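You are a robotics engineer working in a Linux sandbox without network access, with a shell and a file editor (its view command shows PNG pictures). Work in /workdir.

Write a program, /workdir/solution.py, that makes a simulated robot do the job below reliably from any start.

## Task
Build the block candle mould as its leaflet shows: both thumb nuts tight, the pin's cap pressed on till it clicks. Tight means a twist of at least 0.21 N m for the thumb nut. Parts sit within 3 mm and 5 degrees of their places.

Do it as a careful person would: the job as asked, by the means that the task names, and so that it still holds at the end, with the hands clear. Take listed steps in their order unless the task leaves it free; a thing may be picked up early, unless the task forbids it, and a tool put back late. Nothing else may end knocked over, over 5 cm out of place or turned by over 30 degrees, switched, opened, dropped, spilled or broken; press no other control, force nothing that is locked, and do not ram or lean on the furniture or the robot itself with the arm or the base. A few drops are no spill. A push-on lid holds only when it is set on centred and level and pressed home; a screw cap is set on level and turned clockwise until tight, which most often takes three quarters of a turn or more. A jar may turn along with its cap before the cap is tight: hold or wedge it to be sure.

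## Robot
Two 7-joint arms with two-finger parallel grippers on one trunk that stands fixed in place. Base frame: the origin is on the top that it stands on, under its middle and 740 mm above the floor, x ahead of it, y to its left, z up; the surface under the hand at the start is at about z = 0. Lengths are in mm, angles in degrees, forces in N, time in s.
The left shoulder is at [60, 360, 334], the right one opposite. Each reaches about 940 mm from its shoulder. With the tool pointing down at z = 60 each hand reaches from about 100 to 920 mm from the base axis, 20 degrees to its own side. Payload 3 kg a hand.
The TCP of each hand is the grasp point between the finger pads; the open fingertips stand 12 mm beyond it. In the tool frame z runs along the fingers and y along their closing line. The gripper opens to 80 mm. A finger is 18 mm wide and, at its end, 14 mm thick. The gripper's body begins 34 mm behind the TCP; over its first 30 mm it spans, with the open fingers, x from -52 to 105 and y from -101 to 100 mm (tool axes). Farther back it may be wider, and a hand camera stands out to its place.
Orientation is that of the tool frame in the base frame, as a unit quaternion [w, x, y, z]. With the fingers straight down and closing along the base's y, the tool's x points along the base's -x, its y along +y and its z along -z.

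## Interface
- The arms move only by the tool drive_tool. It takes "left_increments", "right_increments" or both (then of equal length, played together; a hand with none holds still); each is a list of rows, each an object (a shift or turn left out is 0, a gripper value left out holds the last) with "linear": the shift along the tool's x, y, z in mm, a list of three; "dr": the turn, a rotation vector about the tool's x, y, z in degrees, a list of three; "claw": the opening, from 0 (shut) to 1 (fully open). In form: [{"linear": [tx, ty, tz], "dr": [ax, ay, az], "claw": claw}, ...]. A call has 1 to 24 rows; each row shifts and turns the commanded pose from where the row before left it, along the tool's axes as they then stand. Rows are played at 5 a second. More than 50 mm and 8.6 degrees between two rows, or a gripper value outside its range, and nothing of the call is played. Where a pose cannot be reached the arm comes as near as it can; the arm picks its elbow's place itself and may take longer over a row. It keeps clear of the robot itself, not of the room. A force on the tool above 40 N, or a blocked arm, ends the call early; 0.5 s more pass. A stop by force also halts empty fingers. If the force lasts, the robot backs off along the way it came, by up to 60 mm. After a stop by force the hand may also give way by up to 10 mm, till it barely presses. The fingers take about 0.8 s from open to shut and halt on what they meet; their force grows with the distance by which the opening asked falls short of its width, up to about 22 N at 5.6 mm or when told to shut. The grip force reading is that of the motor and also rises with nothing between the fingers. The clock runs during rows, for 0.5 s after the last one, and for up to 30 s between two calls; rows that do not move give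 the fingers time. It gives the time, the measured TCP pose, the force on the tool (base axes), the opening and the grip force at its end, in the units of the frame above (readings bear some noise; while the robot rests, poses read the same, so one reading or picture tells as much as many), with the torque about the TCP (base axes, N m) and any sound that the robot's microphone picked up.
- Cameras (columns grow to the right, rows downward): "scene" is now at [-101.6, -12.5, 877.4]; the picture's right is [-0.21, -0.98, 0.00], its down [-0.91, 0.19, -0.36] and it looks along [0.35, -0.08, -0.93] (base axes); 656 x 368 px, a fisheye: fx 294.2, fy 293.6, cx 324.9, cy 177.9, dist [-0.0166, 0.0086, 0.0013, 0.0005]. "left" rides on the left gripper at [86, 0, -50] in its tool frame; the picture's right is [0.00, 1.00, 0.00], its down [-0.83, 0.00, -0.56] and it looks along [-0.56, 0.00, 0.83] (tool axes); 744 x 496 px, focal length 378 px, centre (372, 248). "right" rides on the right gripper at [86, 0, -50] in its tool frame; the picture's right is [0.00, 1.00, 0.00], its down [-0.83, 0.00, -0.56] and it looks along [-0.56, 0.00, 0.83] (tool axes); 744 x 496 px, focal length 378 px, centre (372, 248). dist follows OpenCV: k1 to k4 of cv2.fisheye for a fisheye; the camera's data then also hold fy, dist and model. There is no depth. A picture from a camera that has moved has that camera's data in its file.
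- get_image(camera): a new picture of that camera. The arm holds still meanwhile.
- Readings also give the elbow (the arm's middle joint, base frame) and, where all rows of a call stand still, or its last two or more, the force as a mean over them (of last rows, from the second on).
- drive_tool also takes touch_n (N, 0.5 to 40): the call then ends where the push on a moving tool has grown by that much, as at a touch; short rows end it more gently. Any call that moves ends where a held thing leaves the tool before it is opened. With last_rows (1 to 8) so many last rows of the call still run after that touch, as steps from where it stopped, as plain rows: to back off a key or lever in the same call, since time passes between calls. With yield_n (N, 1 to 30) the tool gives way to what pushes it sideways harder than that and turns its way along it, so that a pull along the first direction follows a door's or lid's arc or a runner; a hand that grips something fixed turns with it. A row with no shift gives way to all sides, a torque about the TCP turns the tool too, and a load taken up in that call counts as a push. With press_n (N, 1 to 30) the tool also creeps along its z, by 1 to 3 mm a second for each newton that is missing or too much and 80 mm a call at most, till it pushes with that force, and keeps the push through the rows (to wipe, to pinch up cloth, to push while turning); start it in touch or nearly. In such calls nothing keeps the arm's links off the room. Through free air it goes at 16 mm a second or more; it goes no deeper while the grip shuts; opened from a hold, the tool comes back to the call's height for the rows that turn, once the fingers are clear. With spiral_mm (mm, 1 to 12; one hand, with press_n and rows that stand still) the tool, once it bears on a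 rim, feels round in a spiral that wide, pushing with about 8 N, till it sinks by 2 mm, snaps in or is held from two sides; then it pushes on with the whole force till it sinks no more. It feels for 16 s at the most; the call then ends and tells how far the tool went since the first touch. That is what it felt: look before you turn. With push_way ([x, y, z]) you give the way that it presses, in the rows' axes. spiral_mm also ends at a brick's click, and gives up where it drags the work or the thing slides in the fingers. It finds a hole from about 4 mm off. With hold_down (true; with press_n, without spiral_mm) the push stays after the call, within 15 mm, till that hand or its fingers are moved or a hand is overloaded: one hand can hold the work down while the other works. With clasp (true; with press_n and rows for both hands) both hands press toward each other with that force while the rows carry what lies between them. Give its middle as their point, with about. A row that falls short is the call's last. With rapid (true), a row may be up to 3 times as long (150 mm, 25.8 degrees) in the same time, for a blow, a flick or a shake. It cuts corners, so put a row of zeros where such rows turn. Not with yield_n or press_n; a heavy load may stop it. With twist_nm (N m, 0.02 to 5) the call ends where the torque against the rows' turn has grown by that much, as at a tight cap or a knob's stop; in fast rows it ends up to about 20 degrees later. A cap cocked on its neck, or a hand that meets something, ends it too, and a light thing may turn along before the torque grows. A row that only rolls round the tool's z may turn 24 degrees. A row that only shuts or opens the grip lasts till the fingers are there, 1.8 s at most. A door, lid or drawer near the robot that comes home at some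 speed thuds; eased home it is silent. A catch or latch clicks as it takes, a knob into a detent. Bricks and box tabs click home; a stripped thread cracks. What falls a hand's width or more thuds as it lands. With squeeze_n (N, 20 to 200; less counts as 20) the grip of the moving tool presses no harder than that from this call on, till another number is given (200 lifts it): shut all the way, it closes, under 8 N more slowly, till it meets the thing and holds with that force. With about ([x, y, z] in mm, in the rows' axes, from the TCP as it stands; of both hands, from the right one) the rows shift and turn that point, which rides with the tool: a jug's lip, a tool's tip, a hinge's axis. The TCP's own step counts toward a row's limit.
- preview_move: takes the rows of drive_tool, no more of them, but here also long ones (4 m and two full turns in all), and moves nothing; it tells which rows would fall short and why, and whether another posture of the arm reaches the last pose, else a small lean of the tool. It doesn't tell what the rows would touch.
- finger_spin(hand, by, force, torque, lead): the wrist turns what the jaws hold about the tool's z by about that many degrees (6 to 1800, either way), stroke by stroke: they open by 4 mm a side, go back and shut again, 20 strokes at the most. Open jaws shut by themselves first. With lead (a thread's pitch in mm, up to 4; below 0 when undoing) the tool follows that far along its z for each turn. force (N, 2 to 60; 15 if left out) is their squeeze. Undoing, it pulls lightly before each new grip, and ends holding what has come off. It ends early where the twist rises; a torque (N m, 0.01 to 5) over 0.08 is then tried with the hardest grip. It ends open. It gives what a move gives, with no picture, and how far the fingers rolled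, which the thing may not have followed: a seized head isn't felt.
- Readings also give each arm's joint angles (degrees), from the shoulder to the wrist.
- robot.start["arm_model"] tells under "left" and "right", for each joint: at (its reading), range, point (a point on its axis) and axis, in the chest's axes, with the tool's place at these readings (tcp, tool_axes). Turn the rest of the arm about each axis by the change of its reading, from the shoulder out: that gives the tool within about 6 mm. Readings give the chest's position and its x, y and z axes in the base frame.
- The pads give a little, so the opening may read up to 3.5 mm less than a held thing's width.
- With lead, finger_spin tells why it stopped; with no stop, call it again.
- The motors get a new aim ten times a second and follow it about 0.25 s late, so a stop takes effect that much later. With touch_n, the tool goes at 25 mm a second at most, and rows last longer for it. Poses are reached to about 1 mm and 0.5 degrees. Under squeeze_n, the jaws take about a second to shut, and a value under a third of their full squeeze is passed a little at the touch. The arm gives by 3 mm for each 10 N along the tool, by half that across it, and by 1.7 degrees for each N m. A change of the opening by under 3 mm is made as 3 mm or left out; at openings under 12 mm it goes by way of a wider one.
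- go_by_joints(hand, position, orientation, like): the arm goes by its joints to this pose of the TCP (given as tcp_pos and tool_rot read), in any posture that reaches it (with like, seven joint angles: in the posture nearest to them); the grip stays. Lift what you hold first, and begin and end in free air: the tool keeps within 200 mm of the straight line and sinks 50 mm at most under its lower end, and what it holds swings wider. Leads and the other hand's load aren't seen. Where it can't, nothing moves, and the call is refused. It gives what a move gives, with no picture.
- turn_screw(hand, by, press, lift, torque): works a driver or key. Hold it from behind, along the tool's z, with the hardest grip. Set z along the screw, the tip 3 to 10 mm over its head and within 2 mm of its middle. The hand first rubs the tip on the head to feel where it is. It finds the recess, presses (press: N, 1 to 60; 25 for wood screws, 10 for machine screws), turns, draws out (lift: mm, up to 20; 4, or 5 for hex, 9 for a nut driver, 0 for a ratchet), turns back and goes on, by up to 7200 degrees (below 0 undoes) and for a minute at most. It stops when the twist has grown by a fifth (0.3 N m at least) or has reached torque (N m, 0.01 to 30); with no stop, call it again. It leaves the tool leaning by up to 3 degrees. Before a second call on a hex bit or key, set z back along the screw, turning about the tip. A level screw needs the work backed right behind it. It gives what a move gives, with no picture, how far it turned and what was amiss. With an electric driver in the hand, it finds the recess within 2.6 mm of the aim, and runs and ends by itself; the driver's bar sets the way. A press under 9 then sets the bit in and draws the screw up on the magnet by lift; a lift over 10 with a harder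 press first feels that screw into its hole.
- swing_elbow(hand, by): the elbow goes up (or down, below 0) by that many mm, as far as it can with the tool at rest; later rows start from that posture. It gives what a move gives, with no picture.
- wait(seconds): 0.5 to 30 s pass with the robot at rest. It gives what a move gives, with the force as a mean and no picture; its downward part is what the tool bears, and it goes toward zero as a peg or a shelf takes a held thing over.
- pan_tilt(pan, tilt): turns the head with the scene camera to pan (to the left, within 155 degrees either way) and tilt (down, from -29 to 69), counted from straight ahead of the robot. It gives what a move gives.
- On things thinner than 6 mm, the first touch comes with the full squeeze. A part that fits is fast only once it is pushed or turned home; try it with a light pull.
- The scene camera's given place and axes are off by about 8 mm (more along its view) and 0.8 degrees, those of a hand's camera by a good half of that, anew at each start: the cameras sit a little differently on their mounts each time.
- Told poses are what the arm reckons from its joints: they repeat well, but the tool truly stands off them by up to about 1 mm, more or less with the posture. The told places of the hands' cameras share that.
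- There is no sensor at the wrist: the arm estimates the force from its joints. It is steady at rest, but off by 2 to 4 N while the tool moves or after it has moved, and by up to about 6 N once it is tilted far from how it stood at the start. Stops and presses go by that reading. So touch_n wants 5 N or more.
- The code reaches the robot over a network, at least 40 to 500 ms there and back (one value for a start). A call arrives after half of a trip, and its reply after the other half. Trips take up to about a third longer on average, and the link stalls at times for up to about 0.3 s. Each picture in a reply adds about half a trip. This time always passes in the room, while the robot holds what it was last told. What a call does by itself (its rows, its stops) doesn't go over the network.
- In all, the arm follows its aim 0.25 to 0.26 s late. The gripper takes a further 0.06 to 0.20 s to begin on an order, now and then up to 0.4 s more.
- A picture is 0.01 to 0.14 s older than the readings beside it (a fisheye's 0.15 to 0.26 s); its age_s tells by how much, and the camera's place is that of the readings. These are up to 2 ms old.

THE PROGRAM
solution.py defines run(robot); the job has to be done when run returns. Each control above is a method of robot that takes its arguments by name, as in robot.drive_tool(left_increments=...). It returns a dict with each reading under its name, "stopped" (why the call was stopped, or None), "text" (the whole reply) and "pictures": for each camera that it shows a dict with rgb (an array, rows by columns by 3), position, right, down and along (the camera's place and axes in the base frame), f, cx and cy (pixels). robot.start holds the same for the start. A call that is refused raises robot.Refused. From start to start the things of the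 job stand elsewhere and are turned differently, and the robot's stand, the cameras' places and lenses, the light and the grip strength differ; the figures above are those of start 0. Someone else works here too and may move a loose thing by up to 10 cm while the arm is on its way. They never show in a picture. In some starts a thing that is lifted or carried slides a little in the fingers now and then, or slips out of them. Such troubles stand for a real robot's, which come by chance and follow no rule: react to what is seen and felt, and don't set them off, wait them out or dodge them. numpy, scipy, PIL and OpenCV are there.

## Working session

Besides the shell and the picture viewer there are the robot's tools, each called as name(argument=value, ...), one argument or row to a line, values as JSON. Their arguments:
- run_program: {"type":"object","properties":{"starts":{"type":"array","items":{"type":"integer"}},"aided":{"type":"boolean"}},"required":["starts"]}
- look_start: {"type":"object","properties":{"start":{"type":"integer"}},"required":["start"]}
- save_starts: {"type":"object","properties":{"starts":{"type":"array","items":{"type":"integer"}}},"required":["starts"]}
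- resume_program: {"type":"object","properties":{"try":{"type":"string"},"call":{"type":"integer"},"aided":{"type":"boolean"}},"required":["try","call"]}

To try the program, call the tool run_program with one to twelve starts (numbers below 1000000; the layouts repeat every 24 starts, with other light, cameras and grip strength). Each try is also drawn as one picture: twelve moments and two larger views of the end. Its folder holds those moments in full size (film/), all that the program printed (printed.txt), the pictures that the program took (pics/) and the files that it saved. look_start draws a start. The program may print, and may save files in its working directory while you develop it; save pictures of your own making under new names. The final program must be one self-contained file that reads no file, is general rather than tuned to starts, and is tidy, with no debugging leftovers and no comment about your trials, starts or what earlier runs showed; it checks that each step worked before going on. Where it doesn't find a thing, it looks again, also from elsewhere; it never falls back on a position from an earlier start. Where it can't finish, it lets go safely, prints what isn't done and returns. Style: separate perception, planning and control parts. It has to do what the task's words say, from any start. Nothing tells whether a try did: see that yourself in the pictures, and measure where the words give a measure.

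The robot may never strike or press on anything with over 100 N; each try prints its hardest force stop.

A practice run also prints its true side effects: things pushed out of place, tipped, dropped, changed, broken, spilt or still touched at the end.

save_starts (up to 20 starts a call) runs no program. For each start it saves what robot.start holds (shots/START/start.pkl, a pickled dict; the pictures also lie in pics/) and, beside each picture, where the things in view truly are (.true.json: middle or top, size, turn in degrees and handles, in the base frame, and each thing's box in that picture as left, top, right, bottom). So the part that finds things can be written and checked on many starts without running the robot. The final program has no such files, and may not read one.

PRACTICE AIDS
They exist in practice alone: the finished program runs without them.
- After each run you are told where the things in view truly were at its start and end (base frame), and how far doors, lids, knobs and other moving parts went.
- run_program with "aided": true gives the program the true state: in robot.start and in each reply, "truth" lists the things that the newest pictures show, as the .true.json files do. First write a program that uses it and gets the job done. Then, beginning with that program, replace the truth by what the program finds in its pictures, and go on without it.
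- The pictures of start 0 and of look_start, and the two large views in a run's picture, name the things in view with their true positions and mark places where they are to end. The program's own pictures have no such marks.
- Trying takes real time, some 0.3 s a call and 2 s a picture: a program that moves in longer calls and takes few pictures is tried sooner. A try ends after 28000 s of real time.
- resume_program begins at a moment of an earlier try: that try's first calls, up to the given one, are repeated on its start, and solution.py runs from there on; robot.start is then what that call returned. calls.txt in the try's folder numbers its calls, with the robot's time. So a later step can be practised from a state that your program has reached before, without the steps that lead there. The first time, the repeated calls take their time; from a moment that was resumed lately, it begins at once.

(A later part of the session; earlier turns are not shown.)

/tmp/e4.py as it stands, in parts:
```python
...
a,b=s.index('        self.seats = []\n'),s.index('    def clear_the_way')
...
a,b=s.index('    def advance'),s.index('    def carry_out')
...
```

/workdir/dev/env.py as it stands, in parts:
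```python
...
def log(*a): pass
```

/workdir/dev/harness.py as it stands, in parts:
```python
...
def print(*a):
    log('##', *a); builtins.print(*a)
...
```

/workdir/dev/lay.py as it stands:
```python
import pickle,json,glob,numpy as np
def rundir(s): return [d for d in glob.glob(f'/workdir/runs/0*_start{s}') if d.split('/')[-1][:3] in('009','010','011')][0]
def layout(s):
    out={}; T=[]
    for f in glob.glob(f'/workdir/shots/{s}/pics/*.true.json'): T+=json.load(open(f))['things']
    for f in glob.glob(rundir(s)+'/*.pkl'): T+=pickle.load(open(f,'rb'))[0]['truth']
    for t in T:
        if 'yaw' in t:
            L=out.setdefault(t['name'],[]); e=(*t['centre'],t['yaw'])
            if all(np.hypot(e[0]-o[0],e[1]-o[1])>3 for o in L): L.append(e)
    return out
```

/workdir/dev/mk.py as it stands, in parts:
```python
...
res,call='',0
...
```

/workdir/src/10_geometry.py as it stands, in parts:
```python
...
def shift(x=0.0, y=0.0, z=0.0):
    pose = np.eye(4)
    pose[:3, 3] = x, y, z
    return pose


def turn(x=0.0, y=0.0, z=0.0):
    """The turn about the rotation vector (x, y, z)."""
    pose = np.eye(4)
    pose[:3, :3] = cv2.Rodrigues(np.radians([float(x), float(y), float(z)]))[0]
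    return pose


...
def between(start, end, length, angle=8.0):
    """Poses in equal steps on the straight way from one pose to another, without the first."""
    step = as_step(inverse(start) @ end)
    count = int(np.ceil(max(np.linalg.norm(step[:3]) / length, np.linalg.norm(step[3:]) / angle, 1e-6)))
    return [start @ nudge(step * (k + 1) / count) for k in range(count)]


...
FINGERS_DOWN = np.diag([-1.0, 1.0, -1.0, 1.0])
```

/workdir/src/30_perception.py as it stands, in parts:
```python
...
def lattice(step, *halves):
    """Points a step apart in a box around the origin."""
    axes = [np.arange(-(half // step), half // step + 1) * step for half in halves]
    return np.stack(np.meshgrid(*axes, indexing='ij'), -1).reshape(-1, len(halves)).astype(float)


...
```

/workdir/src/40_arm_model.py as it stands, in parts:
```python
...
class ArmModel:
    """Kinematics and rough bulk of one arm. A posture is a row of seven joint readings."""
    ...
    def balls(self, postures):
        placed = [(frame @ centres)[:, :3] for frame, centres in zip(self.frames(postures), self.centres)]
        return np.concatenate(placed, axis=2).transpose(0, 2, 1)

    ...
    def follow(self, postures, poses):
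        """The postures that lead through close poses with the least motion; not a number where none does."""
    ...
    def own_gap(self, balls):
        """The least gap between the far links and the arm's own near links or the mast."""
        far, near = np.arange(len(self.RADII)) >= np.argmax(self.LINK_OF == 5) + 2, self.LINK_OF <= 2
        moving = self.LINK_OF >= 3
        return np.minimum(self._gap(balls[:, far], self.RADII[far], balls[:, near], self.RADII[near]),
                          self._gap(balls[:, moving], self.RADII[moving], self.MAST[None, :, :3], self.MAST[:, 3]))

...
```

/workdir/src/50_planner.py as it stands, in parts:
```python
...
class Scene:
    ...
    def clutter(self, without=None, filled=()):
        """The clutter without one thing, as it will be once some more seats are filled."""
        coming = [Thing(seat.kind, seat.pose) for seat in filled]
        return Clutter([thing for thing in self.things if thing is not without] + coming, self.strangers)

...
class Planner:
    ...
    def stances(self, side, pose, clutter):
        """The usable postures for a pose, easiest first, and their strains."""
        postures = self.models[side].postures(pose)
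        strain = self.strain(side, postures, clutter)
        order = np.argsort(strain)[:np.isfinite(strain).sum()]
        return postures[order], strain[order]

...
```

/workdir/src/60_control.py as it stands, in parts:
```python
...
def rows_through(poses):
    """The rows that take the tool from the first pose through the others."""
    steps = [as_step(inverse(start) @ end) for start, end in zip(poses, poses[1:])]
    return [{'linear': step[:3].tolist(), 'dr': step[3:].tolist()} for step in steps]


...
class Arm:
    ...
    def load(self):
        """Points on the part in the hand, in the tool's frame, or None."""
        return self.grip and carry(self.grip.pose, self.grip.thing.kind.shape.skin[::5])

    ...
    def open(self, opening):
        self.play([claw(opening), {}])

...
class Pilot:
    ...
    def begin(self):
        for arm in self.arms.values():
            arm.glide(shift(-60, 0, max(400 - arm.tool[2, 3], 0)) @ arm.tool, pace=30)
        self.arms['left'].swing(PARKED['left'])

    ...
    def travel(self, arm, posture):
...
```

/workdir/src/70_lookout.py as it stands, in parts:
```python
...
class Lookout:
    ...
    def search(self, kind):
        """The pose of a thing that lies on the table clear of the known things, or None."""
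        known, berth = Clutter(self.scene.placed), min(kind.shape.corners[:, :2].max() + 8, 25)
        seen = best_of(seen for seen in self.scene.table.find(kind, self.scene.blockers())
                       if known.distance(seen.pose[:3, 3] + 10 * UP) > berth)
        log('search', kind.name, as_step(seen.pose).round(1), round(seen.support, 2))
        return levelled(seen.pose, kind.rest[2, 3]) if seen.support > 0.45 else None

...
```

```bash
cd /workdir; cat dev/m_self.py; cat dev/mk.py; sed -n 1,200p dev/harness.py; for r in 223 235 231; do echo == $r; grep -n -E "MOVE|##|SEEK|DRAG" runs/048_start$r/log.txt | cut -c1-150 | tail -14; ls runs/048_start$r | grep cp_ | tr '\n' ' '; done
```

```text
def dev_main(b, st):
    P, pilot = b.planner, b.pilot
    rng = np.random.default_rng(int(abs(b.link.readings['right_tcp_pos'][0]) * 10))
    pilot.begin()
    data, clutter = [], b.scene.clutter()
    b.scene.strangers = np.concatenate([lattice(20, 300, 700, 0) + [300, -200, 150], lattice(20, 0, 700, 100) + [500, -200, 200]])
    room = b.scene.clutter()
    t_end = time.time() + 1100
    def random_tool(x, y, z, most=50):
        return shift(x, y, z) @ turn(z=rng.uniform(0, 360)) @ turn(y=most * rng.uniform() ** 1.5) @ turn(z=rng.choice([0, 180, rng.uniform(0, 360)])) @ FINGERS_DOWN
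    for side, count in (('right', 22), ('left', 8), ('right', 0), ('left', 8), ('right', 0), ('left', 8), ('right', 14)):
        arm, model = b.arms[side], P.models[side]
        if side == 'right' and count == 0:
            P.parked['right'] = np.array([rng.uniform(-110, -50), rng.uniform(-30, 15), 0, rng.uniform(100, 125), 0, 60, 0])
            P.other_arm['left'] = model.balls(P.parked['right'])
            pilot.travel(arm, P.parked['right'])
        done = 0
        while done < count and time.time() < t_end:
            mode = rng.uniform()
            if (side == 'right' and mode < 0.75) or (side == 'left' and mode < 0.6):
                a, r = np.radians(rng.uniform(-100, 100) if side == 'right' else rng.uniform(-10, 100)), rng.uniform(130, 300)
                x, y = 60 + r * np.cos(a), -360 + r * np.sin(a)
            else:
                x, y = rng.uniform(50, 220), rng.uniform(-250, 120)
            gate = random_tool(x, y, 330)
            qs, strain = P.stances(side, gate, room)
            qs = qs[strain < 3]
            if not len(qs): continue
            q = qs[rng.integers(len(qs))]
            tests = []
            for _ in range(40):
                low = shift(*rng.normal(0, 25, 2), -rng.uniform(0, 320)) @ gate
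                low = shift(*low[:3, 3]) @ turn(*rng.normal(0, 7, 3)) @ shift(*-low[:3, 3]) @ low
                aim = np.array([60, -360]) if mode < (0.75 if side == 'right' else 0.6) else np.array([-30, 0])
                way = unit(aim - low[:2, 3]) @ turn(z=rng.normal(0, 25))[:2, :2]
                end = shift(*(150 * way), rng.uniform(-40, 0) * (low[2, 3] > 50)) @ low
                chain = model.follow(q[None], between(gate, low, 12) + between(low, end, 12))[:, 0]
                ok = np.cumprod(np.nan_to_num(model.slack(chain).min(axis=1)) > 8).astype(bool)
                if ok.sum() > 2 and P.gaps(side, chain[ok], clutter)[:, :2].min() < 10:
                    tests.append((low, end))
                if len(tests) == 8: break
            if len(tests) < 3: continue
            try:
                pilot.travel(arm, q); arm.play([{}])
            except Trouble as t:
                data.append(dict(side=side, refused=q, other=b.arms['left' if side == 'right' else 'right'].reading('joint angles'), text=str(t))); continue
            done += 1
            for poses in tests:
                text = b.link.call('preview_move', **{f'{side}_increments': rows_through([arm.tool, *poses])})['text']
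                data.append(dict(side=side, q=arm.reading('joint angles'), tool=arm.tool, poses=poses, text=text, other=b.arms['left' if side == 'right' else 'right'].reading('joint angles')))
            pickle.dump(dict(data=data, start=b._start), open('self.pkl', 'wb'))
    print(len(data))
"""mk.py main_file [run_dir checkpoint_tag] : builds a dev solution.py"""
import sys,glob,pickle,base64,zlib
src=''.join(open(f).read() for f in sorted(glob.glob('/workdir/src/*.py')))
res,call='',0
if len(sys.argv)>2:
    raw=open(f'{sys.argv[2]}/cp_{sys.argv[3]}.pkl','rb').read(); res=base64.b64encode(zlib.compress(raw)).decode(); call=pickle.loads(raw)['call']; print('resume',sys.argv[2].split('/')[-1],'call',call)
open('/workdir/solution.py','w').write(src+f'\n\nRESUME={res!r}\nRESUME_CALL={call}\n'+open('/workdir/dev/harness.py').read()+open(sys.argv[1]).read())


# ---- dev harness ----
import pickle, base64, time, traceback, builtins, zlib
np.set_printoptions(linewidth=200, suppress=True, precision=2)
_LOG = open('log.txt', 'w'); _EV = []; _N = [RESUME_CALL]
KINDS = {k.name: k for k in (BASE, RACK, REST, LEAFLET, PAD, PIN, POST, FLUTED_WALL, SMOOTH_WALL, FRAME, BAR, NUT, CAP)}
def log(*a):
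    builtins.print(*a, file=_LOG, flush=True)
def print(*a):
    log('##', *a); builtins.print(*a)
_call = Link.call
class DevStop(Exception): pass
_T0 = time.time(); DEV_LIMIT = 7000
def _logged(self, name, **kw):
    if time.time() - _T0 > DEV_LIMIT: raise DevStop('dev time limit')
    try:
        r = _call(self, name, **kw)
    except Trouble as t:
        log('REFUSED', name, kw, t); raise
    _N[0] += 1
    side = kw.get('hand') or kw.get('camera') or ('left' if 'left_increments' in kw else 'right')
    if 'clock' in r:
        rows = kw.get(side + '_increments', [])
        opts = {k: v for k, v in kw.items() if 'increments' not in k and k not in ('position', 'orientation', 'like', 'hand')}
        T = tool_pose(r, side); tilt = as_step(T @ FINGERS_DOWN)
        log(_N[0], f"{r['clock']:.0f}s", name[:5], side[0], len(rows), opts or '', 'p', np.array(r[side + '_tcp_pos']), 'z', T[:2, 2].round(3), 'F', np.array(r[side + '_wrist_force']), 'M', np.array(r[side + '_ft_torque']),
            'w', r[side + '_gripper_width'], np.round(r[side + '_joint angles']).astype(int) if len(rows) > 6 or name[0] == 'g' else '', r['stopped'] or '', ' | '.join(l for l in r['text'].split('\n') if not l.startswith(('left_', 'right_', 'clock', 'chest', 'head', 'truth', 'stops so far', 'stopped', 'left joints', 'right joints')))[:400])
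    elif name == 'get_image':
        log(_N[0], 'image', side)
    else:
        log(_N[0], name, r['text'][:200])
    _TRUTH.extend((_N[0], t) for t in r.get('truth', []))
    return r
_TRUTH = []
Link.call = _logged
_init = View.__init__
def _numbered(v, *a):
    _init(v, *a); v.number = _N[0]
    cv2.imwrite(f'v{v.number}.png', v.rgb[:, :, ::-1].astype(np.uint8))
View.__init__ = _numbered
_track = track
def track(views, shape, pose, slack, blockers, pivot=None):
    seen = _track(views, shape, pose, slack, blockers, pivot)
    name = next((k.name for k in KINDS.values() if k.shape is shape), '?')
    log('   track', len(_EV), name, [v.number for v in views], 'd', as_step(inverse(pose) @ seen.pose).round(2), 'z', round(seen.pose[2, 3], 1), 'sup', round(seen.support, 2), seen.points)
    _EV.append(dict(name=name, views=[(v.number, (v.focal, *(v.centre + 0.5)), v.tool, v.mount, v.opening) for v in views], prior=pose, slack=slack, pivot=pivot, pose=seen.pose, support=seen.support, blockers=list(blockers), fronts=[v.in_front for v in views]))
    return seen
def checkpoint(b, tag):
    things = b.scene.things
    if b.grip or b.pilot.route or b.upset: return
    if isinstance(tag, Seat):
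        if not tag.part: return
        tag = ('t' if tag.fast else '') + str(b.seats.index(tag))
    st = dict(things=[(t.kind.name, t.place, None if t.on is None else things.index(t.on)) for t in things],
              arms={s: (a.mount, a.calibrated, a.zeros) for s, a in b.arms.items()}, working=b.pilot.working.side, start=b._start, call=_N[0],
              room=b.scene.table._room.astype(np.uint8), strangers=b.scene.strangers.astype(np.int16),
              seats=[(things.index(s.part) if s.part else None, s.fast) for s in b.seats])
    pickle.dump(st, open(f'cp_{tag}.pkl', 'wb')); log('=== checkpoint', tag, 'call', _N[0])
def run(robot):
    st = pickle.loads(zlib.decompress(base64.b64decode(RESUME))) if RESUME else None
    start = st['start'] if st else {k: v for k, v in robot.start.items()}
    b = Builder(robot, start)
    b._start = {k: v for k, v in start.items() if k not in ('pictures', 'truth')}
    b._start['pictures'] = {c: {k: v for k, v in p.items() if k != 'rgb'} for c, p in start['pictures'].items()}
    t0 = time.process_time()
    try:
        if st:
            if 'clock' not in robot.start: b.link.call('wait', seconds=0.5)
            b.scene.things = [Thing(KINDS[n], p) for n, p, _ in st['things']]
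            for t, (_, _, on) in zip(b.scene.things, st['things']): t.on = None if on is None else b.scene.things[on]
            for s, (m, c, *z) in st['arms'].items(): b.arms[s].mount, b.arms[s].calibrated, b.arms[s].zeros = m, c, (z[0] if z else np.zeros(7))
            b.pilot.working = b.arms[st['working']]
            b.scene.table = Table.__new__(Table); b.scene.table._room = st['room'].astype(float)
            b.scene.strangers = st.get('strangers', b.scene.strangers).astype(float)
            base = b.scene.all_of(BASE)[0]; b.seats = leaflet_steps(base)
            for seat, (k, tight) in zip(b.seats, st.get('seats', [])): seat.part, seat.fast = None if k is None else b.scene.things[k], tight
            if 'seats' not in st:
                for seat in b.seats: seat.part = next((t for t in b.scene.all_of(seat.kind) if t.on is base and apart(t.pose, seat.pose) < 8), None)
            for seat in b.seats:
                if seat.part and seat.kind is PIN: seat.part.put(seat.pose, base)
        try:
            dev_main(b, st)
        except (Impasse, Trouble) as reason:
            print(f'Giving up: {reason}.')
        b.wind_up()
    except Exception:
        log(traceback.format_exc()); print(traceback.format_exc()[-400:])
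    finally:
        pickle.dump(dict(ev=_EV, truth=_TRUTH), open('events.pkl', 'wb')); log('cpu', round(time.process_time() - t0), 'wall', round(time.time() - _T0), 'clock', round(b.link.readings['clock']))
== 223
1614:  SEEK nut [ 578.7 -440.7   13.4  -25.5 -178.    -4.3] 0.79 None [0.71, 0.76, 0.76, 0.79]
1615:## The nut is found 123 mm from where it was thought to be, tilted by 177 degrees.
1616:DRAG nut [ 579. -440.    8.] [ 48. -13.   0.]
1667:  SEEK nut [ 584.  -443.4   13.6  -25.3 -177.3    1.3] 0.78 None [0.76, 0.76, 0.77, 0.78]
1668:## The nut is found 35 mm from where it was thought to be, tilted by 179 degrees.
1669:MOVE nut right at [ 3.94 -5.9  -2.62] lean 156 drop 0 cost 7.9 to [400.  60.   0.] None
1740:  SEEK nut [401.6  71.1  12.3  90.4   0.6  -1.9] 0.87 None [0.85, 0.87, 0.87, 0.87]
1741:## The nut is found 4 mm from where it was thought to be, tilted by 90 degrees.
1742:MOVE nut right at [ 0.   13.21  7.62] lean 78 drop 0 cost 0.9 to [ 189.27 -165.52  131.01] base
1958:## Trouble: neither arm has a way to take the nut to its place.
1972:## Trouble: neither arm has a way to take the nut to its place.
1986:## Trouble: neither arm has a way to take the nut to its place.
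1999:MOVE cap right at [ 0.  0. 14.] lean 0 drop 0 cost 1.9 to [ 258.84 -130.69  135.36] base
2086:## Not done: the nut is not in its place.
cp_0.pkl cp_1.pkl cp_10.pkl cp_11.pkl cp_12.pkl cp_2.pkl cp_3.pkl cp_4.pkl cp_5.pkl cp_6.pkl cp_7.pkl cp_8.pkl cp_9.pkl cp_survey.pkl cp_t12.pkl cp_t14.pkl == 235
1205:## The nut is found 82 mm from where it was thought to be, tilted by 0 degrees.
1206:MOVE nut right at [ 0.    0.   16.61] lean 12 drop 0 cost 4.1 to [ 418.82 -160.79  131.51] base
1208:## Trouble: there is no free way for the right arm.
1209:MOVE nut right at [ 0.    0.   16.61] lean 12 drop 0 cost 4.5 to [ 418.82 -160.79  131.51] base
1232:## Trouble: the right hand was stopped: stopped in row 4 (right hand): the held thing left the tool; the commanded pose is now the measured one.
1233:## The nut is no longer in the fingers.
1278:  SEEK nut [ 274.  -417.1    0.2    0.2   -4.8 -163.7] 0.96 None [0.96, 0.96, 0.96, 0.96]
1279:## The nut is found 17 mm from where it was thought to be, tilted by 0 degrees.
1280:MOVE nut right at [ 0.    0.   16.61] lean 12 drop 0 cost 4.0 to [ 418.68 -160.98  132.06] base
1488:## Trouble: neither arm has a way to take the nut to its place.
1499:## Trouble: neither arm has a way to take the nut to its place.
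1511:## Trouble: neither arm has a way to take the nut to its place.
1523:MOVE cap left at [ 0.  0. 14.] lean 0 drop 0 cost 2.8 to [ 350.8  -123.42  136.34] base
1599:## Not done: the nut is not in its place.
cp_0.pkl cp_1.pkl cp_10.pkl cp_11.pkl cp_12.pkl cp_2.pkl cp_3.pkl cp_4.pkl cp_5.pkl cp_6.pkl cp_7.pkl cp_8.pkl cp_9.pkl cp_survey.pkl cp_t12.pkl cp_t14.pkl == 231
93:## Trouble: the base did not slide all the way.
117:  MOVED base [-1.02  4.58  0.09 -0.01  0.02  0.98]
140:## Trouble: neither arm has a way to take the pad to its place.
157:## Trouble: neither arm has a way to take the pad to its place.
172:## Trouble: neither arm has a way to take the pad to its place.
173:## Giving up: one step has failed too often.
175:## Not done: the pad is not in its place, the pin is not in its place, the post is not in its place, the post is not in its place, the post is not
cp_survey.pkl 
```

```bash
cd /workdir; for r in 223 235; do echo == $r; grep -n -E "MOVE|##|SEEK|DRAG|checkp" runs/048_start$r/log.txt | cut -c1-150 | grep -i -E "nut|checkp" | head -30;  done; sed -n 1950,1958p runs/048_start223/log.txt | cut -c1-200; sed -n 1480,1488p runs/048_start235/log.txt | cut -c1-200; cat src/70_lookout.py
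```

```text
== 223
60:=== checkpoint survey call 38
496:=== checkpoint 0 call 304
568:=== checkpoint 1 call 345
677:=== checkpoint 2 call 413
835:=== checkpoint 3 call 487
907:=== checkpoint 4 call 525
979:=== checkpoint 5 call 565
1060:=== checkpoint 6 call 603
1144:=== checkpoint 7 call 641
1228:=== checkpoint 8 call 677
1313:=== checkpoint 9 call 716
1392:=== checkpoint 10 call 764
1475:=== checkpoint 11 call 810
1476:MOVE nut left at [ 0.  0. 15.] lean 0 drop 0 cost 3.8 to [ 189.12 -165.38  131.41] base
1492:## Trouble: the nut is not seen where it should be.
1540:  SEEK nut [ 159.6 -348.6    0.5    7.1   14.4  145.8] 0.89 None [0.85, 0.87, 0.89, 0.89]
1541:## The nut is found 76 mm from where it was thought to be, tilted by 12 degrees.
1542:MOVE nut right at [ 0.    0.   16.61] lean 12 drop 0 cost 11.7 to [ 420. -220.    0.] None
1569:## The nut is no longer in the fingers.
1614:  SEEK nut [ 578.7 -440.7   13.4  -25.5 -178.    -4.3] 0.79 None [0.71, 0.76, 0.76, 0.79]
1615:## The nut is found 123 mm from where it was thought to be, tilted by 177 degrees.
1616:DRAG nut [ 579. -440.    8.] [ 48. -13.   0.]
1667:  SEEK nut [ 584.  -443.4   13.6  -25.3 -177.3    1.3] 0.78 None [0.76, 0.76, 0.77, 0.78]
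1668:## The nut is found 35 mm from where it was thought to be, tilted by 179 degrees.
1669:MOVE nut right at [ 3.94 -5.9  -2.62] lean 156 drop 0 cost 7.9 to [400.  60.   0.] None
1740:  SEEK nut [401.6  71.1  12.3  90.4   0.6  -1.9] 0.87 None [0.85, 0.87, 0.87, 0.87]
1741:## The nut is found 4 mm from where it was thought to be, tilted by 90 degrees.
1742:MOVE nut right at [ 0.   13.21  7.62] lean 78 drop 0 cost 0.9 to [ 189.27 -165.52  131.01] base
1804:=== checkpoint 12 call 993
1957:=== checkpoint t12 call 1095
== 235
61:=== checkpoint survey call 39
116:=== checkpoint 0 call 73
189:=== checkpoint 1 call 116
254:=== checkpoint 2 call 155
390:=== checkpoint 3 call 231
520:=== checkpoint 4 call 299
582:=== checkpoint 5 call 335
719:=== checkpoint 6 call 403
790:=== checkpoint 7 call 437
864:=== checkpoint 8 call 472
944:=== checkpoint 9 call 511
1015:=== checkpoint 10 call 557
1098:=== checkpoint 11 call 611
1099:MOVE nut left at [ 0.  0. 15.] lean 0 drop 0 cost 3.5 to [ 418.35 -161.28  132.13] base
1158:## Trouble: the nut is not seen where it should be.
1204:  SEEK nut [ 145.5 -311.2   -0.8    2.5    6.3  179.6] 0.98 None [0.95, 0.96, 0.97, 0.98]
1205:## The nut is found 82 mm from where it was thought to be, tilted by 0 degrees.
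1206:MOVE nut right at [ 0.    0.   16.61] lean 12 drop 0 cost 4.1 to [ 418.82 -160.79  131.51] base
1209:MOVE nut right at [ 0.    0.   16.61] lean 12 drop 0 cost 4.5 to [ 418.82 -160.79  131.51] base
1233:## The nut is no longer in the fingers.
1278:  SEEK nut [ 274.  -417.1    0.2    0.2   -4.8 -163.7] 0.96 None [0.96, 0.96, 0.96, 0.96]
1279:## The nut is found 17 mm from where it was thought to be, tilted by 0 degrees.
1280:MOVE nut right at [ 0.    0.   16.61] lean 12 drop 0 cost 4.0 to [ 418.68 -160.98  132.06] base
1341:=== checkpoint 12 call 755
1487:=== checkpoint t12 call 851
1488:## Trouble: neither arm has a way to take the nut to its place.
1499:## Trouble: neither arm has a way to take the nut to its place.
1511:## Trouble: neither arm has a way to take the nut to its place.
1597:=== checkpoint t14 call 918
1599:## Not done: the nut is not in its place.
1091 2198s drive l 9  p [ 189.4 -165.2  138.6] z [ 0.01 -0.  ] F [-2.   0.7  0. ] M [ 0.13 -0.27 -0.1 ] w 35.7 [ 57  17  18 129 -10  35 -48]  
1092 2200s drive l 7  p [ 188.5 -165.2  170.4] z [ 0.01 -0.  ] F [-2.7 -0.1  0.6] M [ 0.21 -0.37 -0.07] w 35.7 [ 56  13  20 129  -8  39 -49]  
1093 2201s drive l 5  p [ 188.8 -165.8  209.5] z [ 0. -0.] F [-3.  -0.3 -0.2] M [ 0.24 -0.23 -0.03] w 35.7   
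1094 image left
   track 650 nut [1094] d [-0.   -0.24 -2.37  0.01 -0.01  0.  ] z 125.3 sup 0.94 72
  gauge 0.88
1095 2204s drive l 8  p [ 189.7 -166.1  330.7] z [-0.01  0.01] F [-2.3  0.6  0.1] M [ 0.12 -0.17 -0.04] w 35.7 [ 54  -1  22 119   0  62 -55]  
=== checkpoint t12 call 1095
## Trouble: neither arm has a way to take the nut to its place.
847 1623s drive r 9  p [ 417.2 -160.6  140.8] z [ 0.01 -0.  ] F [ 1.7 -0.4  0.6] M [-0.1   0.26 -0.06] w 36.0 [ 15  -2  14 155   0  27  13]  
848 1624s drive r 6  p [ 417.1 -160.5  170.2] z [ 0.01 -0.  ] F [ 2.2 -1.7 -2.2] M [ 0.11  0.37 -0.22] w 36.0   
849 1626s drive r 5  p [ 417.8 -161.4  210.6] z [-0. -0.] F [ 0.2 -0.5 -0.7] M [ 0.07 -0.09 -0.01] w 36.0   
850 image right
   track 450 nut [850] d [-0.07 -0.27 -1.9   0.01 -0.    0.  ] z 126.7 sup 0.69 71
  gauge 1.35
851 1629s drive r 7  p [ 417.9 -161.4  330. ] z [-0. -0.] F [ 0.9 -1.5 -1.8] M [ 0.08  0.13 -0.04] w 36.0 [ 16 -24  12 144   6  60   8]  
=== checkpoint t12 call 851
## Trouble: neither arm has a way to take the nut to its place.


# Points on the table for pictures from above, each with the yaw of the hand; the later rounds look from elsewhere.
OVERVIEWS = (((350, -430, 0), (350, -60, 0)), ((270, -560, -40), (260, -150, 30)), ((300, -330, 25), (380, -620, 0)))
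# Yaws and pitches of the hand for pictures from near by.
SIDES = ((0, 34), (70, 12), (-70, 12), (0, 55), (0, 8), (140, 30), (70, 34), (-70, 34), (-120, 30))
LOOSE = ((BASE, 1), (RACK, 1), (FRAME, 1), (BAR, 1), (PAD, 1), (NUT, 2), (CAP, 1))
UNCALIBRATED = (7, 7, 5, 1, 1, 2)  # how far off a camera may show a thing before its place on the hand is known


def slacks(thing):
    """How far off its place a thing may seem to stand if it was left alone, and how far if it was nudged."""
    yaw = np.degrees(0.3 / thing.kind.girth) if thing.kind.period else 0.01
    if thing.fallen:
        return np.array([0.8, 0.8, 0.8, 0.7, 0.7, yaw]), np.array([2, 2, 2, 2, 2, 3 * yaw])
    if thing.on is None:
        return np.array([1, 1, 0.8, 0.05, 0.05, yaw]), np.array([4, 4, 1.2, 0.1, 0.1, 10 * yaw])
    lean = 1.5 if thing.kind is PIN else 0.4
    return np.array([0.6, 0.6, 0.4, lean, lean, yaw]), np.array([1.5, 1.5, 2.5, 3, 3, 3 * yaw])


class Lookout:
    """Takes pictures and keeps the scene up to date."""

    def __init__(self, scene, planner, pilot):
        self.scene, self.planner, self.pilot = scene, planner, pilot

    def look_at(self, arm, target, distance, yaw, pitch):
        """A picture of a point from so far away, or None where the arm can't go there."""
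        pose = shift(*target) @ turn(z=yaw) @ FINGERS_DOWN @ turn(y=pitch)
        pose = pose @ shift(*-carry(arm.told_mount, [0, 0, distance]))
        clutter = self.scene.clutter()
        postures, strain = self.planner.stances(arm.side, pose, clutter)
        if not len(postures) or strain[0] > 4 or (arm.grip and clutter.distance(carry(pose, arm.load)).min() < 25):
            return None
        try:
            self.pilot.travel(arm, postures[0])
        except Refusal:
            return None
        arm.play([{}])
        return arm.look()

    def overview(self, places):
        views = [self.look_at(self.pilot.arms['right'], (x, y, 0), 600, yaw, 34) for x, y, yaw in places]
        return list(filter(None, views))

    def views_around(self, arm, target):
        """Pictures of a point from near by, from one side after another."""
        for yaw, pitch in SIDES:
            view = self.look_at(arm, target, 400, bearing(arm.model.shoulder, target) + yaw, pitch)
            if view:
                yield view

    def calibrate(self, arm, thing):
        """Finds where the arm's camera sits and how far its joints read off, from pictures of a large thing."""
        shape, blockers, views, poses = thing.kind.shape, self.scene.blockers(thing), [], []
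        for view in self.views_around(arm, carry(thing.pose, [0, 0, 20])):
            seen = track([view], shape, thing.pose, UNCALIBRATED, blockers)
            if seen.support > 0.6:
                views.append(view)
                poses.append(seen.pose)
        strays = functools.partial(arm.model.strays, [view.posture for view in views])
        mount, zeros, scatter = calibration(views, poses, strays) if len(views) > 3 else (None, None, np.inf)
        log('calibrated', arm.side, len(views), round(scatter, 2), as_step(inverse(arm.told_mount) @ mount).round(2) if mount is not None else '', zeros)
        if scatter > 1:
            raise Trouble(f'the {arm.side} camera has too few pictures that agree on the {thing.kind.name}')
        arm.mount, arm.zeros, arm.calibrated = mount, zeros, True
        arm.correct(views)
        pose = track(views, shape, thing.pose, UNCALIBRATED, blockers).pose
        log('  at', as_step(pose).round(2))
        thing.put(levelled(pose, 0))

    def survey(self):
        """Calibrates the right camera and finds all the things of the job."""
        arm, views = self.pilot.arms['right'], []
        for places in OVERVIEWS:
            views += self.overview(places)
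            if not arm.calibrated:
                seen = best_of(seen for view in views for seen in Table([view]).find(BASE, ()))
                if seen.support < 0.6:
                    continue
                self.scene.things = [Thing(BASE, seen.pose)]
                try:
                    self.calibrate(arm, self.scene.things[0])
                except Trouble as trouble:
                    print(f'Trouble: {trouble}.')
                    self.scene.things, views = [], []
                    continue
                arm.correct(views)
            self.scene.table = Table(views)
            for kind, count in LOOSE:
                for _ in range(count - len(self.scene.all_of(kind))):
                    self.discover(kind)
            if not self.missing():
                self.note_surroundings()
                return
        raise Impasse(f'no picture shows the {" or the ".join(self.missing())}')

    def missing(self):
        return [kind.name for kind, count in LOOSE if len(self.scene.all_of(kind)) < count]

    def search(self, kind):
        """The pose of a thing that lies on the table clear of the known things, or None."""
        known, berth = Clutter(self.scene.placed), min(kind.shape.corners[:, :2].max() + 8, 25)
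        seen = best_of(seen for seen in self.scene.table.find(kind, self.scene.blockers())
                       if known.distance(seen.pose[:3, 3] + 10 * UP) > berth)
        log('search', kind.name, as_step(seen.pose).round(1), round(seen.support, 2))
        return levelled(seen.pose, kind.rest[2, 3]) if seen.support > 0.45 else None

    def discover(self, kind):
        pose = self.search(kind)
        if pose is not None:
            thing, views = Thing(kind, pose), self.scene.table.views
            self.scene.things.append(thing)
            for slot in rack_slots(thing) if kind is RACK else ():
                rivals = [other for other in rack_slots(thing) if np.allclose(other.place, slot.place)]
                if slot.kind is max(rivals, key=lambda other: paint_merit(views, other.kind, other.pose)[0]).kind:
                    self.scene.things.append(Thing(slot.kind, slot.place, thing))

    def note_surroundings(self):
        """Adds what the arms must keep clear of: the frame's rest, the leaflets and any other things."""
        scene, table = self.scene, self.scene.table
        frame, bar = scene.all_of(FRAME)[0].pose, scene.all_of(BAR)[0].pose
        side = np.sign(carry(inverse(frame), bar[:3, 3])[1])
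        scene.things.append(Thing(REST, upright(*carry(frame, [0, 26 * side, 0])[:2], 0, yaw_of(frame))))
        back = table.covered[table.covered[:, 0] > 430]
        back = back[table.room(back - [18, 0, 0]) > 0]
        for seen in table.find(LEAFLET, scene.blockers(), back, (-102, -78)):
            others = scene.all_of(LEAFLET)
            if len(others) < 2 and all(apart(seen.pose, other.pose) > 400 for other in others):
                scene.things.append(Thing(LEAFLET, seen.pose))
                log('leaflet', seen.pose[:3, 3].round(), round(yaw_of(seen.pose)), round(seen.support, 2))
        scene.strangers = table.strangers(scene.clutter())

    def shapes_of(self, thing):
        """A thing's own shape and then, as the frame hides most of the base, its shape with the frame on it."""
        shape, frames = thing.kind.shape, [frame for frame in self.scene.all_of(FRAME) if frame.on is thing]
        return [shape, *(shape.joined([(FRAME.shape, frame.place)]) for frame in frames)]

    def follow(self, views, thing):
        """Corrects a thing's pose by some pictures. Gives whether they show it, or None if it is out of sight."""
        for shape in self.shapes_of(thing):
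            seen, moved = find_again(views, shape, thing.anchor, *slacks(thing), self.scene.blockers(thing))
            if seen.points < 20:
                return None
            if seen.support >= (0.4 if thing.on or thing.fallen else 0.55):
                break
        else:
            return False
        if moved:
            log('  MOVED', thing.kind.name, as_step(inverse(thing.anchor) @ seen.pose))
            sunk = shift(z=thing.anchor[2, 3] - seen.pose[2, 3]) @ seen.pose
            thing.put(sunk if thing.on or thing.fallen else levelled(sunk, sunk[2, 3]), thing.on)
        thing.drift = inverse(thing.anchor) @ seen.pose
        return True

    def confirm(self, views, *things):
        """Follows some things, each after what it stands on. The latest picture has to show them, too."""
        for thing in dict.fromkeys(other for thing in things for other in (thing.on, thing) if other):
            if self.follow(views, thing) is False or (len(views) > 1 and not self.shows(views[-1], thing)):
                thing.astray = True
                raise Trouble(f'the {thing.kind.name} is not seen where it should be')

    def confirm_upright(self, views, pin):
        """A stricter check on the pin, which from one side can look much the same once it has toppled."""
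        seen = track(views, PIN.shape, pin.anchor, slacks(pin)[0], self.scene.blockers(pin))
        if seen.points >= 80 and seen.support < 0.53:
            pin.astray = True
            raise Trouble('the pin is not seen standing')

    def shows(self, view, thing):
        sightings = (fit([view], shape, thing.pose, thing.pose, slacks(thing)[0], self.scene.blockers(thing), (2, 1.5))
                     for shape in self.shapes_of(thing))
        return any(seen.points < 20 or seen.support > 0.35 for seen in sightings)

    def gauge(self, views, part, place, most):
        """How high a part stands over a place on its stud, from nothing up to the most."""
        seen = track(views, part.kind.shape, shift(z=most / 2) @ place, np.array([0.4, 0.4, most / 3, 0.1, 0.1, 0.01]),
                     self.scene.blockers(part))
        if seen.support < 0.4:
            part.astray = True
            raise Trouble(f'the {part.kind.name} is not seen on its stud')
        part.put(seen.pose, part.on)
        log('  gauge', round(seen.pose[2, 3] - place[2, 3], 2))
        return seen.pose[2, 3] - place[2, 3]

    def look_round(self, seats):
        """Looks at the whole table again, and from near by for each thing that is astray."""
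        scene, views = self.scene, self.overview(OVERVIEWS[0])
        if views:
            scene.table = Table(views)
            for thing in scene.things:
                if thing.on is None and thing.kind not in (LEAFLET, REST) and not thing.astray:
                    thing.astray = self.follow(views, thing) is False
        for thing in scene.things:
            if thing.astray:
                self.hunt(thing, seats)

    def likely_places(self, thing):
        """A thing's last place, a place where the pictures from above show its like, and places all round."""
        yield thing.middle[:2]
        pose = None if thing.kind in RACKED else self.search(thing.kind)
        if pose is not None:
            yield pose[:2, 3]
        yield from thing.middle[:2] + ring(250, 6)

    def hunt(self, thing, seats):
        """Looks for a thing from near by, at one place after another, till it is sure. Checks on its neighbours."""
        best, best_views = best_of([]), []
        for place in self.likely_places(thing):
            middle = np.r_[np.clip(place, [130, -680], [480, 280]), 0]
            views = list(itertools.islice(self.views_around(self.pilot.arms['right'], middle), 4))
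            if len(views) > 1:
                for large in self.scene.placed:
                    if large.kind in (BASE, RACK) and apart(large.pose, shift(*middle)) < 200:
                        self.follow(views, large)
                seen = self.seek(views, thing, middle, seats)
                if seen.support > best.support:
                    best, best_views = seen, views
            if best.support > 0.62:
                break
        if not self.settle(thing, best):
            raise Impasse(f'no picture shows the {thing.kind.name} any more')
        for other in self.scene.placed:
            if other.on and apart(other.pose, thing.pose) < 150 and self.follow(best_views, other) is False:
                other.astray = True
                self.settle(other, self.seek(best_views, other, np.r_[other.middle[:2], 0], seats))
                other.astray = False

    def seek(self, views, thing, middle, seats):
        """The best sighting of a thing: at its last place, in a seat or slot, or lying anyhow near a point."""
        scene, kind, blockers = self.scene, thing.kind, self.scene.blockers()
        load = [(part.kind.shape, part.place) for part in scene.things if part.on is thing]
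        shape = kind.shape.joined(load) if load else kind.shape
        homes = [thing] + [Thing(kind, shift(z=height) @ seat.place, seat.on)
                           for seat in scene.vacant(kind) + scene.vacant(kind, seats)
                           if apart(seat.pose, shift(*middle)) < 180 for height in np.arange(0, seat.depth, 8)]

        def judged(seen, on=None):
            seen = credit(views, kind, seen, 0 if on else 0.3)
            return Sighting(seen.pose, (seen.support + 0.05 * bool(on)) * (not scene.is_taken(kind, seen.pose)),
                            seen.points, on)

        found = [judged(track(views, shape, home.anchor, slacks(home)[1], blockers), home.on) for home in homes]
        if all(seen.support < (0.75 if seen.on else 0.8) for seen in found):
            ground = Ground(middle, scene.blockers(*scene.all_of(LEAFLET)))
            for seen in ground.find(views, kind, shape, yaw_of(thing.pose), blockers):
                found.append(judged(seen))
                if found[-1].support > 0.8 and kind.steepest < 180:
                    break
        seen = fullest(kind, found)  # dev
        log('  SEEK', kind.name, as_step(seen.pose).round(1), round(seen.support, 2), seen.on and seen.on.kind.name, sorted(round(float(s.support), 2) for s in found)[-4:])
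        return fullest(kind, found)

    @staticmethod
    def settle(thing, seen):
        """Takes a sighting for a thing's new place, if it is good enough. Gives whether it was."""
        if seen.support < 0.48:
            return False
        pose = seen.pose
        if seen.on is None and tilt_of(pose) < (12 if thing.kind.steepest == 180 and pose[2, 3] < 2.5 else 3):
            pose = levelled(pose, pose[2, 3] * (pose[2, 3] > 2.5))
        expected = thing.middle
        thing.put(pose, seen.on)
        thing.astray = False
        print(f'The {thing.kind.name} is found {np.linalg.norm((thing.middle - expected)[:2]):.0f} mm',
              f'from where it was thought to be, tilted by {tilt_of(pose):.0f} degrees.')
        return True
```

```bash
cd /workdir; cat > dev/m_ped.py <<'E'
def dev_main(b, st):
    P, pilot = b.planner, b.pilot
    pilot.begin()
    b.scene.strangers = np.concatenate([lattice(20, 200, 700, 0) + [450, -200, 140]])
    room = b.scene.clutter()
    data = []
    def pose(a, r, z, pitch, skew, roll=0):
        # pitch>0: camera up, fingers toward the pedestal; pitch<0: camera outward, fingers toward the pedestal
        return shift(60, -360) @ turn(z=a) @ shift(r, 0, z) @ turn(z=skew + 180 * (pitch < 0)) @ FINGERS_DOWN @ turn(y=pitch) @ turn(x=roll)
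    arm = b.arms['right']; model = arm.model
    for a in (0, 30, -30):
        gate = pose(a, 300, 330, 40, 0)
        log('gate z', gate[:3, 2])
        qs, strain = P.stances('right', gate, room)
        pilot.travel(arm, qs[0])
        for opening in (0, 44, 80):
            arm.open(opening)
            for pitch, z in ((47, 18), (51, 21), (55, 27), (60, 31), (75, 45), (90, 60)):
                for skew in (0, 20, -20):
                    poses = [pose(a, 260, 120, pitch, skew)] + [pose(a, r, z, pitch, skew) for r in [220] + list(range(180, 74, -5))]
                    text = b.link.call('preview_move', right_increments=rows_through([arm.tool, *poses]))['text']
                    data.append(dict(side='right', q=arm.posture, tool=arm.tool, poses=poses, text=text, key=(a, opening, pitch, z, skew), other=b.arms['left'].posture))
        pickle.dump(dict(data=data, start=b._start), open('self.pkl', 'wb'))
E
python3 - <<'E'
exec(open('/workdir/dev/env.py').read())
print((FINGERS_DOWN@turn(y=47))[:3,:3])
E
python3 dev/mk.py dev/m_ped.py
```

```text
[[-0.68  0.   -0.73]
 [ 0.    1.    0.  ]
 [ 0.73  0.   -0.68]]
```

run_program(
  starts=[0],
  aided=true,
)

```text
start 0: the program ran to its end; ended at 43 s after 178 calls; force stops 0; side effects: none; picture: runs/049_start0/film.png
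truly, at the start (base frame, mm): mould base middle [145.0, -137.0, 69.0], turned -6.0 degrees; mould pad middle [361.0, -83.0, 7.0], turned 97.0 degrees; corner post middle [461.0, 119.0, 55.0], turned -88.0 degrees; corner post middle [462.0, 69.0, 55.0], turned -88.0 degrees; corner post middle [411.0, 117.0, 55.0], turned -88.0 degrees; corner post middle [412.0, 67.0, 55.0], turned -88.0 degrees; fluted mould wall middle [362.0, 90.0, 48.0], turned -88.0 degrees; fluted mould wall middle [324.0, 89.0, 48.0], turned -88.0 degrees; smooth mould wall middle [286.0, 87.0, 48.0], turned -88.0 degrees; smooth mould wall middle [248.0, 86.0, 48.0], turned -88.0 degrees; top frame middle [395.0, -331.0, 17.0], turned -77.0 degrees; centring bar middle [310.0, -351.0, 16.0], turned -77.0 degrees; thumb nut middle [325.0, -185.0, 7.0], turned 170.0 degrees; light switch rocker middle [785.0, -300.0, 453.0], turned to 7.0 degrees (shut -7.0, open 7.0); white interlocking candle middle [405.0, 198.0, 17.0], turned -85.0 degrees; brown interlocking candle middle [405.0, 290.0, 17.0], turned -96.0 degrees
truly, at the end (base frame, mm): mould base middle [145.0, -137.0, 69.0], turned -6.0 degrees; mould pad middle [361.0, -83.0, 7.0], turned 97.0 degrees; corner post middle [461.0, 119.0, 55.0], turned -88.0 degrees; corner post middle [462.0, 69.0, 55.0], turned -88.0 degrees; corner post middle [411.0, 117.0, 55.0], turned -88.0 degrees; corner post middle [412.0, 67.0, 55.0], turned -88.0 degrees; fluted mould wall middle [362.0, 90.0, 48.0], turned -88.0 degrees; fluted mould wall middle [324.0, 89.0, 48.0], turned -88.0 degrees; smooth mould wall middle [286.0, 87.0, 48.0], turned -88.0 degrees; smooth mould wall middle [248.0, 86.0, 48.0], turned -88.0 degrees; top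 frame middle [395.0, -331.0, 17.0], turned -77.0 degrees; centring bar middle [310.0, -351.0, 16.0], turned -77.0 degrees; thumb nut middle [325.0, -185.0, 7.0], turned 170.0 degrees; thumb nut middle [226.0, -461.0, 7.0], turned -147.0 degrees
truly, parts that move: light switch rocker turns from -7 (shut) to 7 (open) degrees: 7 at the start, 7 to 7 on the way, 7 at the end
Not done: nothing is built.
```

```bash
cd /workdir; cat > tmp/p1.py <<'E'
exec(open('/workdir/dev/env.py').read())
import re
D=pickle.load(open(sys.argv[1]+'/self.pkl','rb')); s0=D['start']
M={h:ArmModel(s0['arm_model'][h],np.array(s0['chest position'])) for h in('left','right')}
print(D['data'][0]['text'][:900]); print(D['data'][20]['text'][:900])
E
python3 tmp/p1.py runs/049_start0
```

```text
right hand would fall short: row 14, 15, 16, 17, 18, 19, 20, 21, 22, 23, 24 (row 14: the arm would meet the robot's body; short by 8.0 mm and 0.0 degrees; no clear posture reaches the last pose from here)
right hand would fall short: row 13, 14, 15, 16, 17, 18, 19, 20, 21, 22, 23, 24 (row 13: the arm would meet the robot's body; short by 4.0 mm and 0.0 degrees; no clear posture reaches the last pose from here)
```

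```bash
cd /workdir; cat > tmp/p1.py <<'E'
exec(open('/workdir/dev/env.py').read())
import re
D=pickle.load(open(sys.argv[1]+'/self.pkl','rb')); s0=D['start']
M={h:ArmModel(s0['arm_model'][h],np.array(s0['chest position'])) for h in('left','right')}
rows={}
for d in D['data']:
    m=re.search(r'\(row (\d+): ([^;]*); short by ([\d.]+) mm and ([\d.]+) degrees; ([^)]*)',d['text']); mod=M[d['side']]
    if not m: s='ok'
    else:
        k=int(m[1])-1; p=d['poses'][k]; r=np.linalg.norm(p[:2,3]-[60,-360])
        way=[x for a,b in zip([d['tool']]+d['poses'][:k],d['poses'][:k+1]) for x in between(a,b,10,3)]
        q=mod.follow(d['q'][None],way)[-1]
        s=f"{r+float(m[3]):.0f}{'b' if 'body' in m[2] else 'j'}{'' if 'no clear' in m[5] or 'no ' in m[5] else '*'}({mod.own_gap(mod.balls(q))[0]:.0f},{q[0,3]:.0f})"
    a,o,*rest=d['key']; rows.setdefault((a,o),[]).append(s)
for k,v in rows.items(): print(k,' '.join(x+(' |' if i%3==2 else '') for i,x in enumerate(v)))
print({re.sub(r'[\d.]+','',d['text'].split('(')[-1]) for d in D['data']})
E
python3 tmp/p1.py runs/049_start0
```

```text
(0, 0) 133b(-12,169) 134b(-7,168) 134b(-22,168) | 124b(-14,167) 128b(-5,167) 128b(-30,167) | 118b(-20,166) 120b(-13,166) 119b(-32,166) | 117b(-19,163) 121b(-14,163) 120b(-30,163) | 117b(-12,154) 121b(-16,154) 119b(-21,154) | 116b(-2,146) 119b(-14,146) 118b(-8,146) |
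(0, 44) 133b(-12,169) 134b(-7,168) 134b(-22,168) | 124b(-14,167) 128b(-5,167) 128b(-30,167) | 118b(-20,166) 121b(-13,166) 119b(-32,166) | 117b(-19,163) 127b(-9,162) 122b(-30,163) | 116b(-12,154) 126b(-11,153) 121b(-21,154) | 114b(-2,146) 124b(-9,145) 119b(-8,146) |
(0, 80) 133b(-12,169) 134b(-7,168) 134b(-22,168) | 125b(-14,167) 128b(-5,167) 128b(-30,167) | 118b(-17,165) 121b(-13,166) 119b(-32,166) | 112b(-22,164) 127b(-9,162) 121b(-30,163) | 112b(-15,155) 127b(-11,153) 121b(-21,154) | 110b(-6,147) 126b(-9,145) 119b(-8,146) |
(30, 0) 134b(-8,168) 136b(-8,168) 136b(-15,168) | 126b(-9,167) 130b(-5,167) 130b(-20,166) | 119b(-12,165) 122b(-15,166) 122b(-28,166) | 119b(-11,162) 122b(-16,163) 122b(-26,163) | 118b(-5,153) 122b(-18,154) 121b(-18,154) | 117b(-4,146) 121b(-16,146) 120b(-11,146) |
(30, 44) 134b(-8,168) 136b(-8,168) 136b(-15,168) | 126b(-9,167) 130b(-5,167) 130b(-20,166) | 119b(-12,165) 122b(-15,166) 122b(-28,166) | 117b(-16,163) 126b(-12,162) 125b(-22,162) | 116b(-9,154) 126b(-14,153) 125b(-14,153) | 115b(-4,146) 124b(-12,145) 123b(-6,145) |
(30, 80) 134b(-8,168) 136b(-8,168) 136b(-15,168) | 126b(-9,167) 130b(-5,167) 130b(-20,166) | 119b(-12,165) 122b(-15,166) 122b(-28,166) | 111b(-20,164) 126b(-12,162) 125b(-22,162) | 110b(-13,155) 126b(-14,153) 125b(-14,153) | 109b(-8,147) 124b(-12,145) 123b(-6,145) |
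(-30, 0) 128b(-15,169) 129b(-27,169) 129b(-7,169) | 120b(-19,168) 123b(-31,167) 123b(-9,168) | 113b(-21,166) 116b(-36,167) 114b(-8,167) | 111b(-23,164) 114b(-34,164) 113b(-7,163) | 111b(-15,155) 115b(-24,155) 114b(-4,155) | 110b(-3,147) 114b(-13,147) 112b(-9,147) |
(-30, 44) 128b(-15,169) 129b(-27,169) 129b(-7,169) | 120b(-19,168) 123b(-31,167) 123b(-9,168) | 113b(-21,166) 116b(-36,167) 114b(-8,167) | 111b(-23,164) 120b(-31,163) 115b(-7,163) | 111b(-15,155) 121b(-22,154) 116b(-4,155) | 109b(-3,147) 119b(-9,146) 114b(-5,147) |
(-30, 80) 128b(-15,169) 129b(-27,169) 129b(-7,169) | 120b(-19,168) 123b(-31,167) 123b(-9,168) | 113b(-21,166) 116b(-36,167) 114b(-8,167) | 106b(-27,165) 121b(-31,163) 114b(-7,163) | 106b(-18,156) 121b(-22,154) 115b(-4,155) | 104b(-6,148) 120b(-9,146) 114b(-5,147) |
{"row : the arm would meet the robot's body; short by  mm and  degrees; no clear posture reaches the last pose from here)", "row : the arm would meet the robot's body; short by  mm and  degrees; no clear posture reaches the last pose from here; it does with the tool turned by [, , ] degrees about the base axes)"}
```

```bash
cd /workdir; for d in runs/03[3-9]* runs/04[0-38]*; do f=$d/printed.txt; [ -f $f ] && python3 - $f <<'E'
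import sys,re
L=open(sys.argv[1]).read().splitlines(); out=[]
for i,l in enumerate(L):
    m=re.search(r'The (.*) is found (\d+) mm.*tilted by (\d+)',l)
    if m and int(m[2])>20 and i and 'is not seen where' in L[i-1]: out.append(f'{m[1]}:{m[2]}/{m[3]}')
print(sys.argv[1].split('/')[1][:3]+'_'+sys.argv[1].split('/')[1][9:],*out,end='; ')
E
done; echo; python3 - <<'E'
import pickle,numpy as np
LL=pickle.load(open('/workdir/dev/layouts.pkl','rb'))
for s in range(24):
    L=LL[s]; print(s,[f"{n[-3:]}({e[0]:.0f},{e[1]:.0f})r{np.hypot(e[0]-60,e[1]+360):.0f}" for n in ('mould pad','thumb nut','pin cap') for e in L[n] if np.hypot(e[0]-60,e[1]+360)<235 or np.hypot(e[0],e[1])<230], [round(x) for x in L['mould base'][0]])
E
```

```text
033_24; 033_25; 033_27; 033_29; 034_26; 034_31; 034_32; 034_34; 034_36; 034_37; 034_44; 034_46; 035_0; 035_3; 035_7; 036_44; 037_28; 037_31; 037_34; 037_44; 038_48; 038_50; 038_56; 038_57; 038_60; 038_63; 038_66; 038_69; 039_13; 039_15; 039_18; 039_6; 039_8; 040_1; 040_10; 040_15; 040_20; 040_22; 040_23; 040_3; 040_4; 040_5; 040_6; 040_7; 040_8; 041_0; 041_11; 041_13; 041_14; 041_16; 041_17; 041_18; 041_19; 041_2; 041_20; 041_4; 041_9; 042_12; 042_19; 042_2; 042_9; 043_72 pad:85/0; 043_73 pin:68/111; 043_74; 043_75; 043_76 nut:63/0; 043_83; 043_85; 043_86 pad:99/0; 043_88; 043_89; 043_90; 043_91 nut:95/0; 048_217; 048_218; 048_220; 048_223 nut:76/12; 048_226; 048_227; 048_230; 048_231; 048_232; 048_235 nut:82/0; 048_236; 048_238 cap:63/0; 
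0 ['nut(226,-461)r194'] [145, -137, 69, -6]
1 ['pad(57,-568)r208'] [382, -413, 69, -43]
2 ['pad(167,-217)r179', 'nut(156,-146)r235', 'cap(231,-212)r226'] [385, -112, 69, 91]
3 ['pad(137,-207)r171', 'nut(263,-265)r224', 'nut(221,-59)r341'] [359, -105, 69, 82]
4 ['nut(185,-351)r125'] [322, -411, 69, -100]
5 ['pad(131,-193)r181', 'nut(112,-491)r141', 'cap(198,-206)r207'] [320, -207, 69, -90]
6 ['pad(178,-76)r308', 'nut(239,-241)r215', 'nut(248,-346)r189'] [367, -115, 69, -3]
7 ['pad(181,-280)r145', 'nut(236,-363)r176', 'nut(215,-415)r164'] [260, -130, 69, 27]
8 ['pad(111,-125)r240', 'nut(158,-198)r189'] [279, -117, 69, -89]
9 ['pad(226,-301)r176', 'nut(203,-106)r291', 'nut(116,-229)r142', 'cap(252,-426)r203'] [401, -111, 69, -107]
10 ['pad(178,-341)r120', 'cap(133,-564)r217'] [364, -397, 69, -143]
11 ['pad(144,-197)r183', 'nut(207,-295)r161', 'nut(242,-384)r184'] [319, -158, 69, -88]
12 ['pad(181,-353)r121', 'nut(207,-232)r195', 'nut(143,-565)r221'] [387, -308, 69, 99]
13 ['nut(202,-245)r183', 'cap(91,-209)r154'] [191, -74, 69, 15]
14 ['nut(47,-212)r149', 'nut(266,-307)r213'] [304, -81, 69, -91]
15 ['pad(166,-415)r119'] [326, -393, 69, -131]
16 ['pad(227,-415)r176', 'nut(137,-204)r174'] [309, -168, 69, -83]
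17 ['nut(51,-125)r235', 'nut(273,-413)r219', 'cap(192,-209)r201'] [295, -106, 69, -95]
18 ['nut(169,-251)r154', 'nut(209,-375)r150'] [255, -106, 69, 61]
19 ['pad(164,-139)r244', 'nut(260,-415)r207', 'nut(185,-240)r173', 'cap(261,-289)r213'] [349, -123, 69, -29]
20 ['pad(134,-567)r220'] [308, -413, 69, -169]
21 ['pad(140,-452)r122', 'nut(39,-569)r210'] [349, -392, 69, -180]
22 ['nut(217,-362)r157'] [178, -53, 69, 126]
23 ['pad(160,36)r408', 'nut(163,-105)r275'] [329, -36, 69, -90]
```

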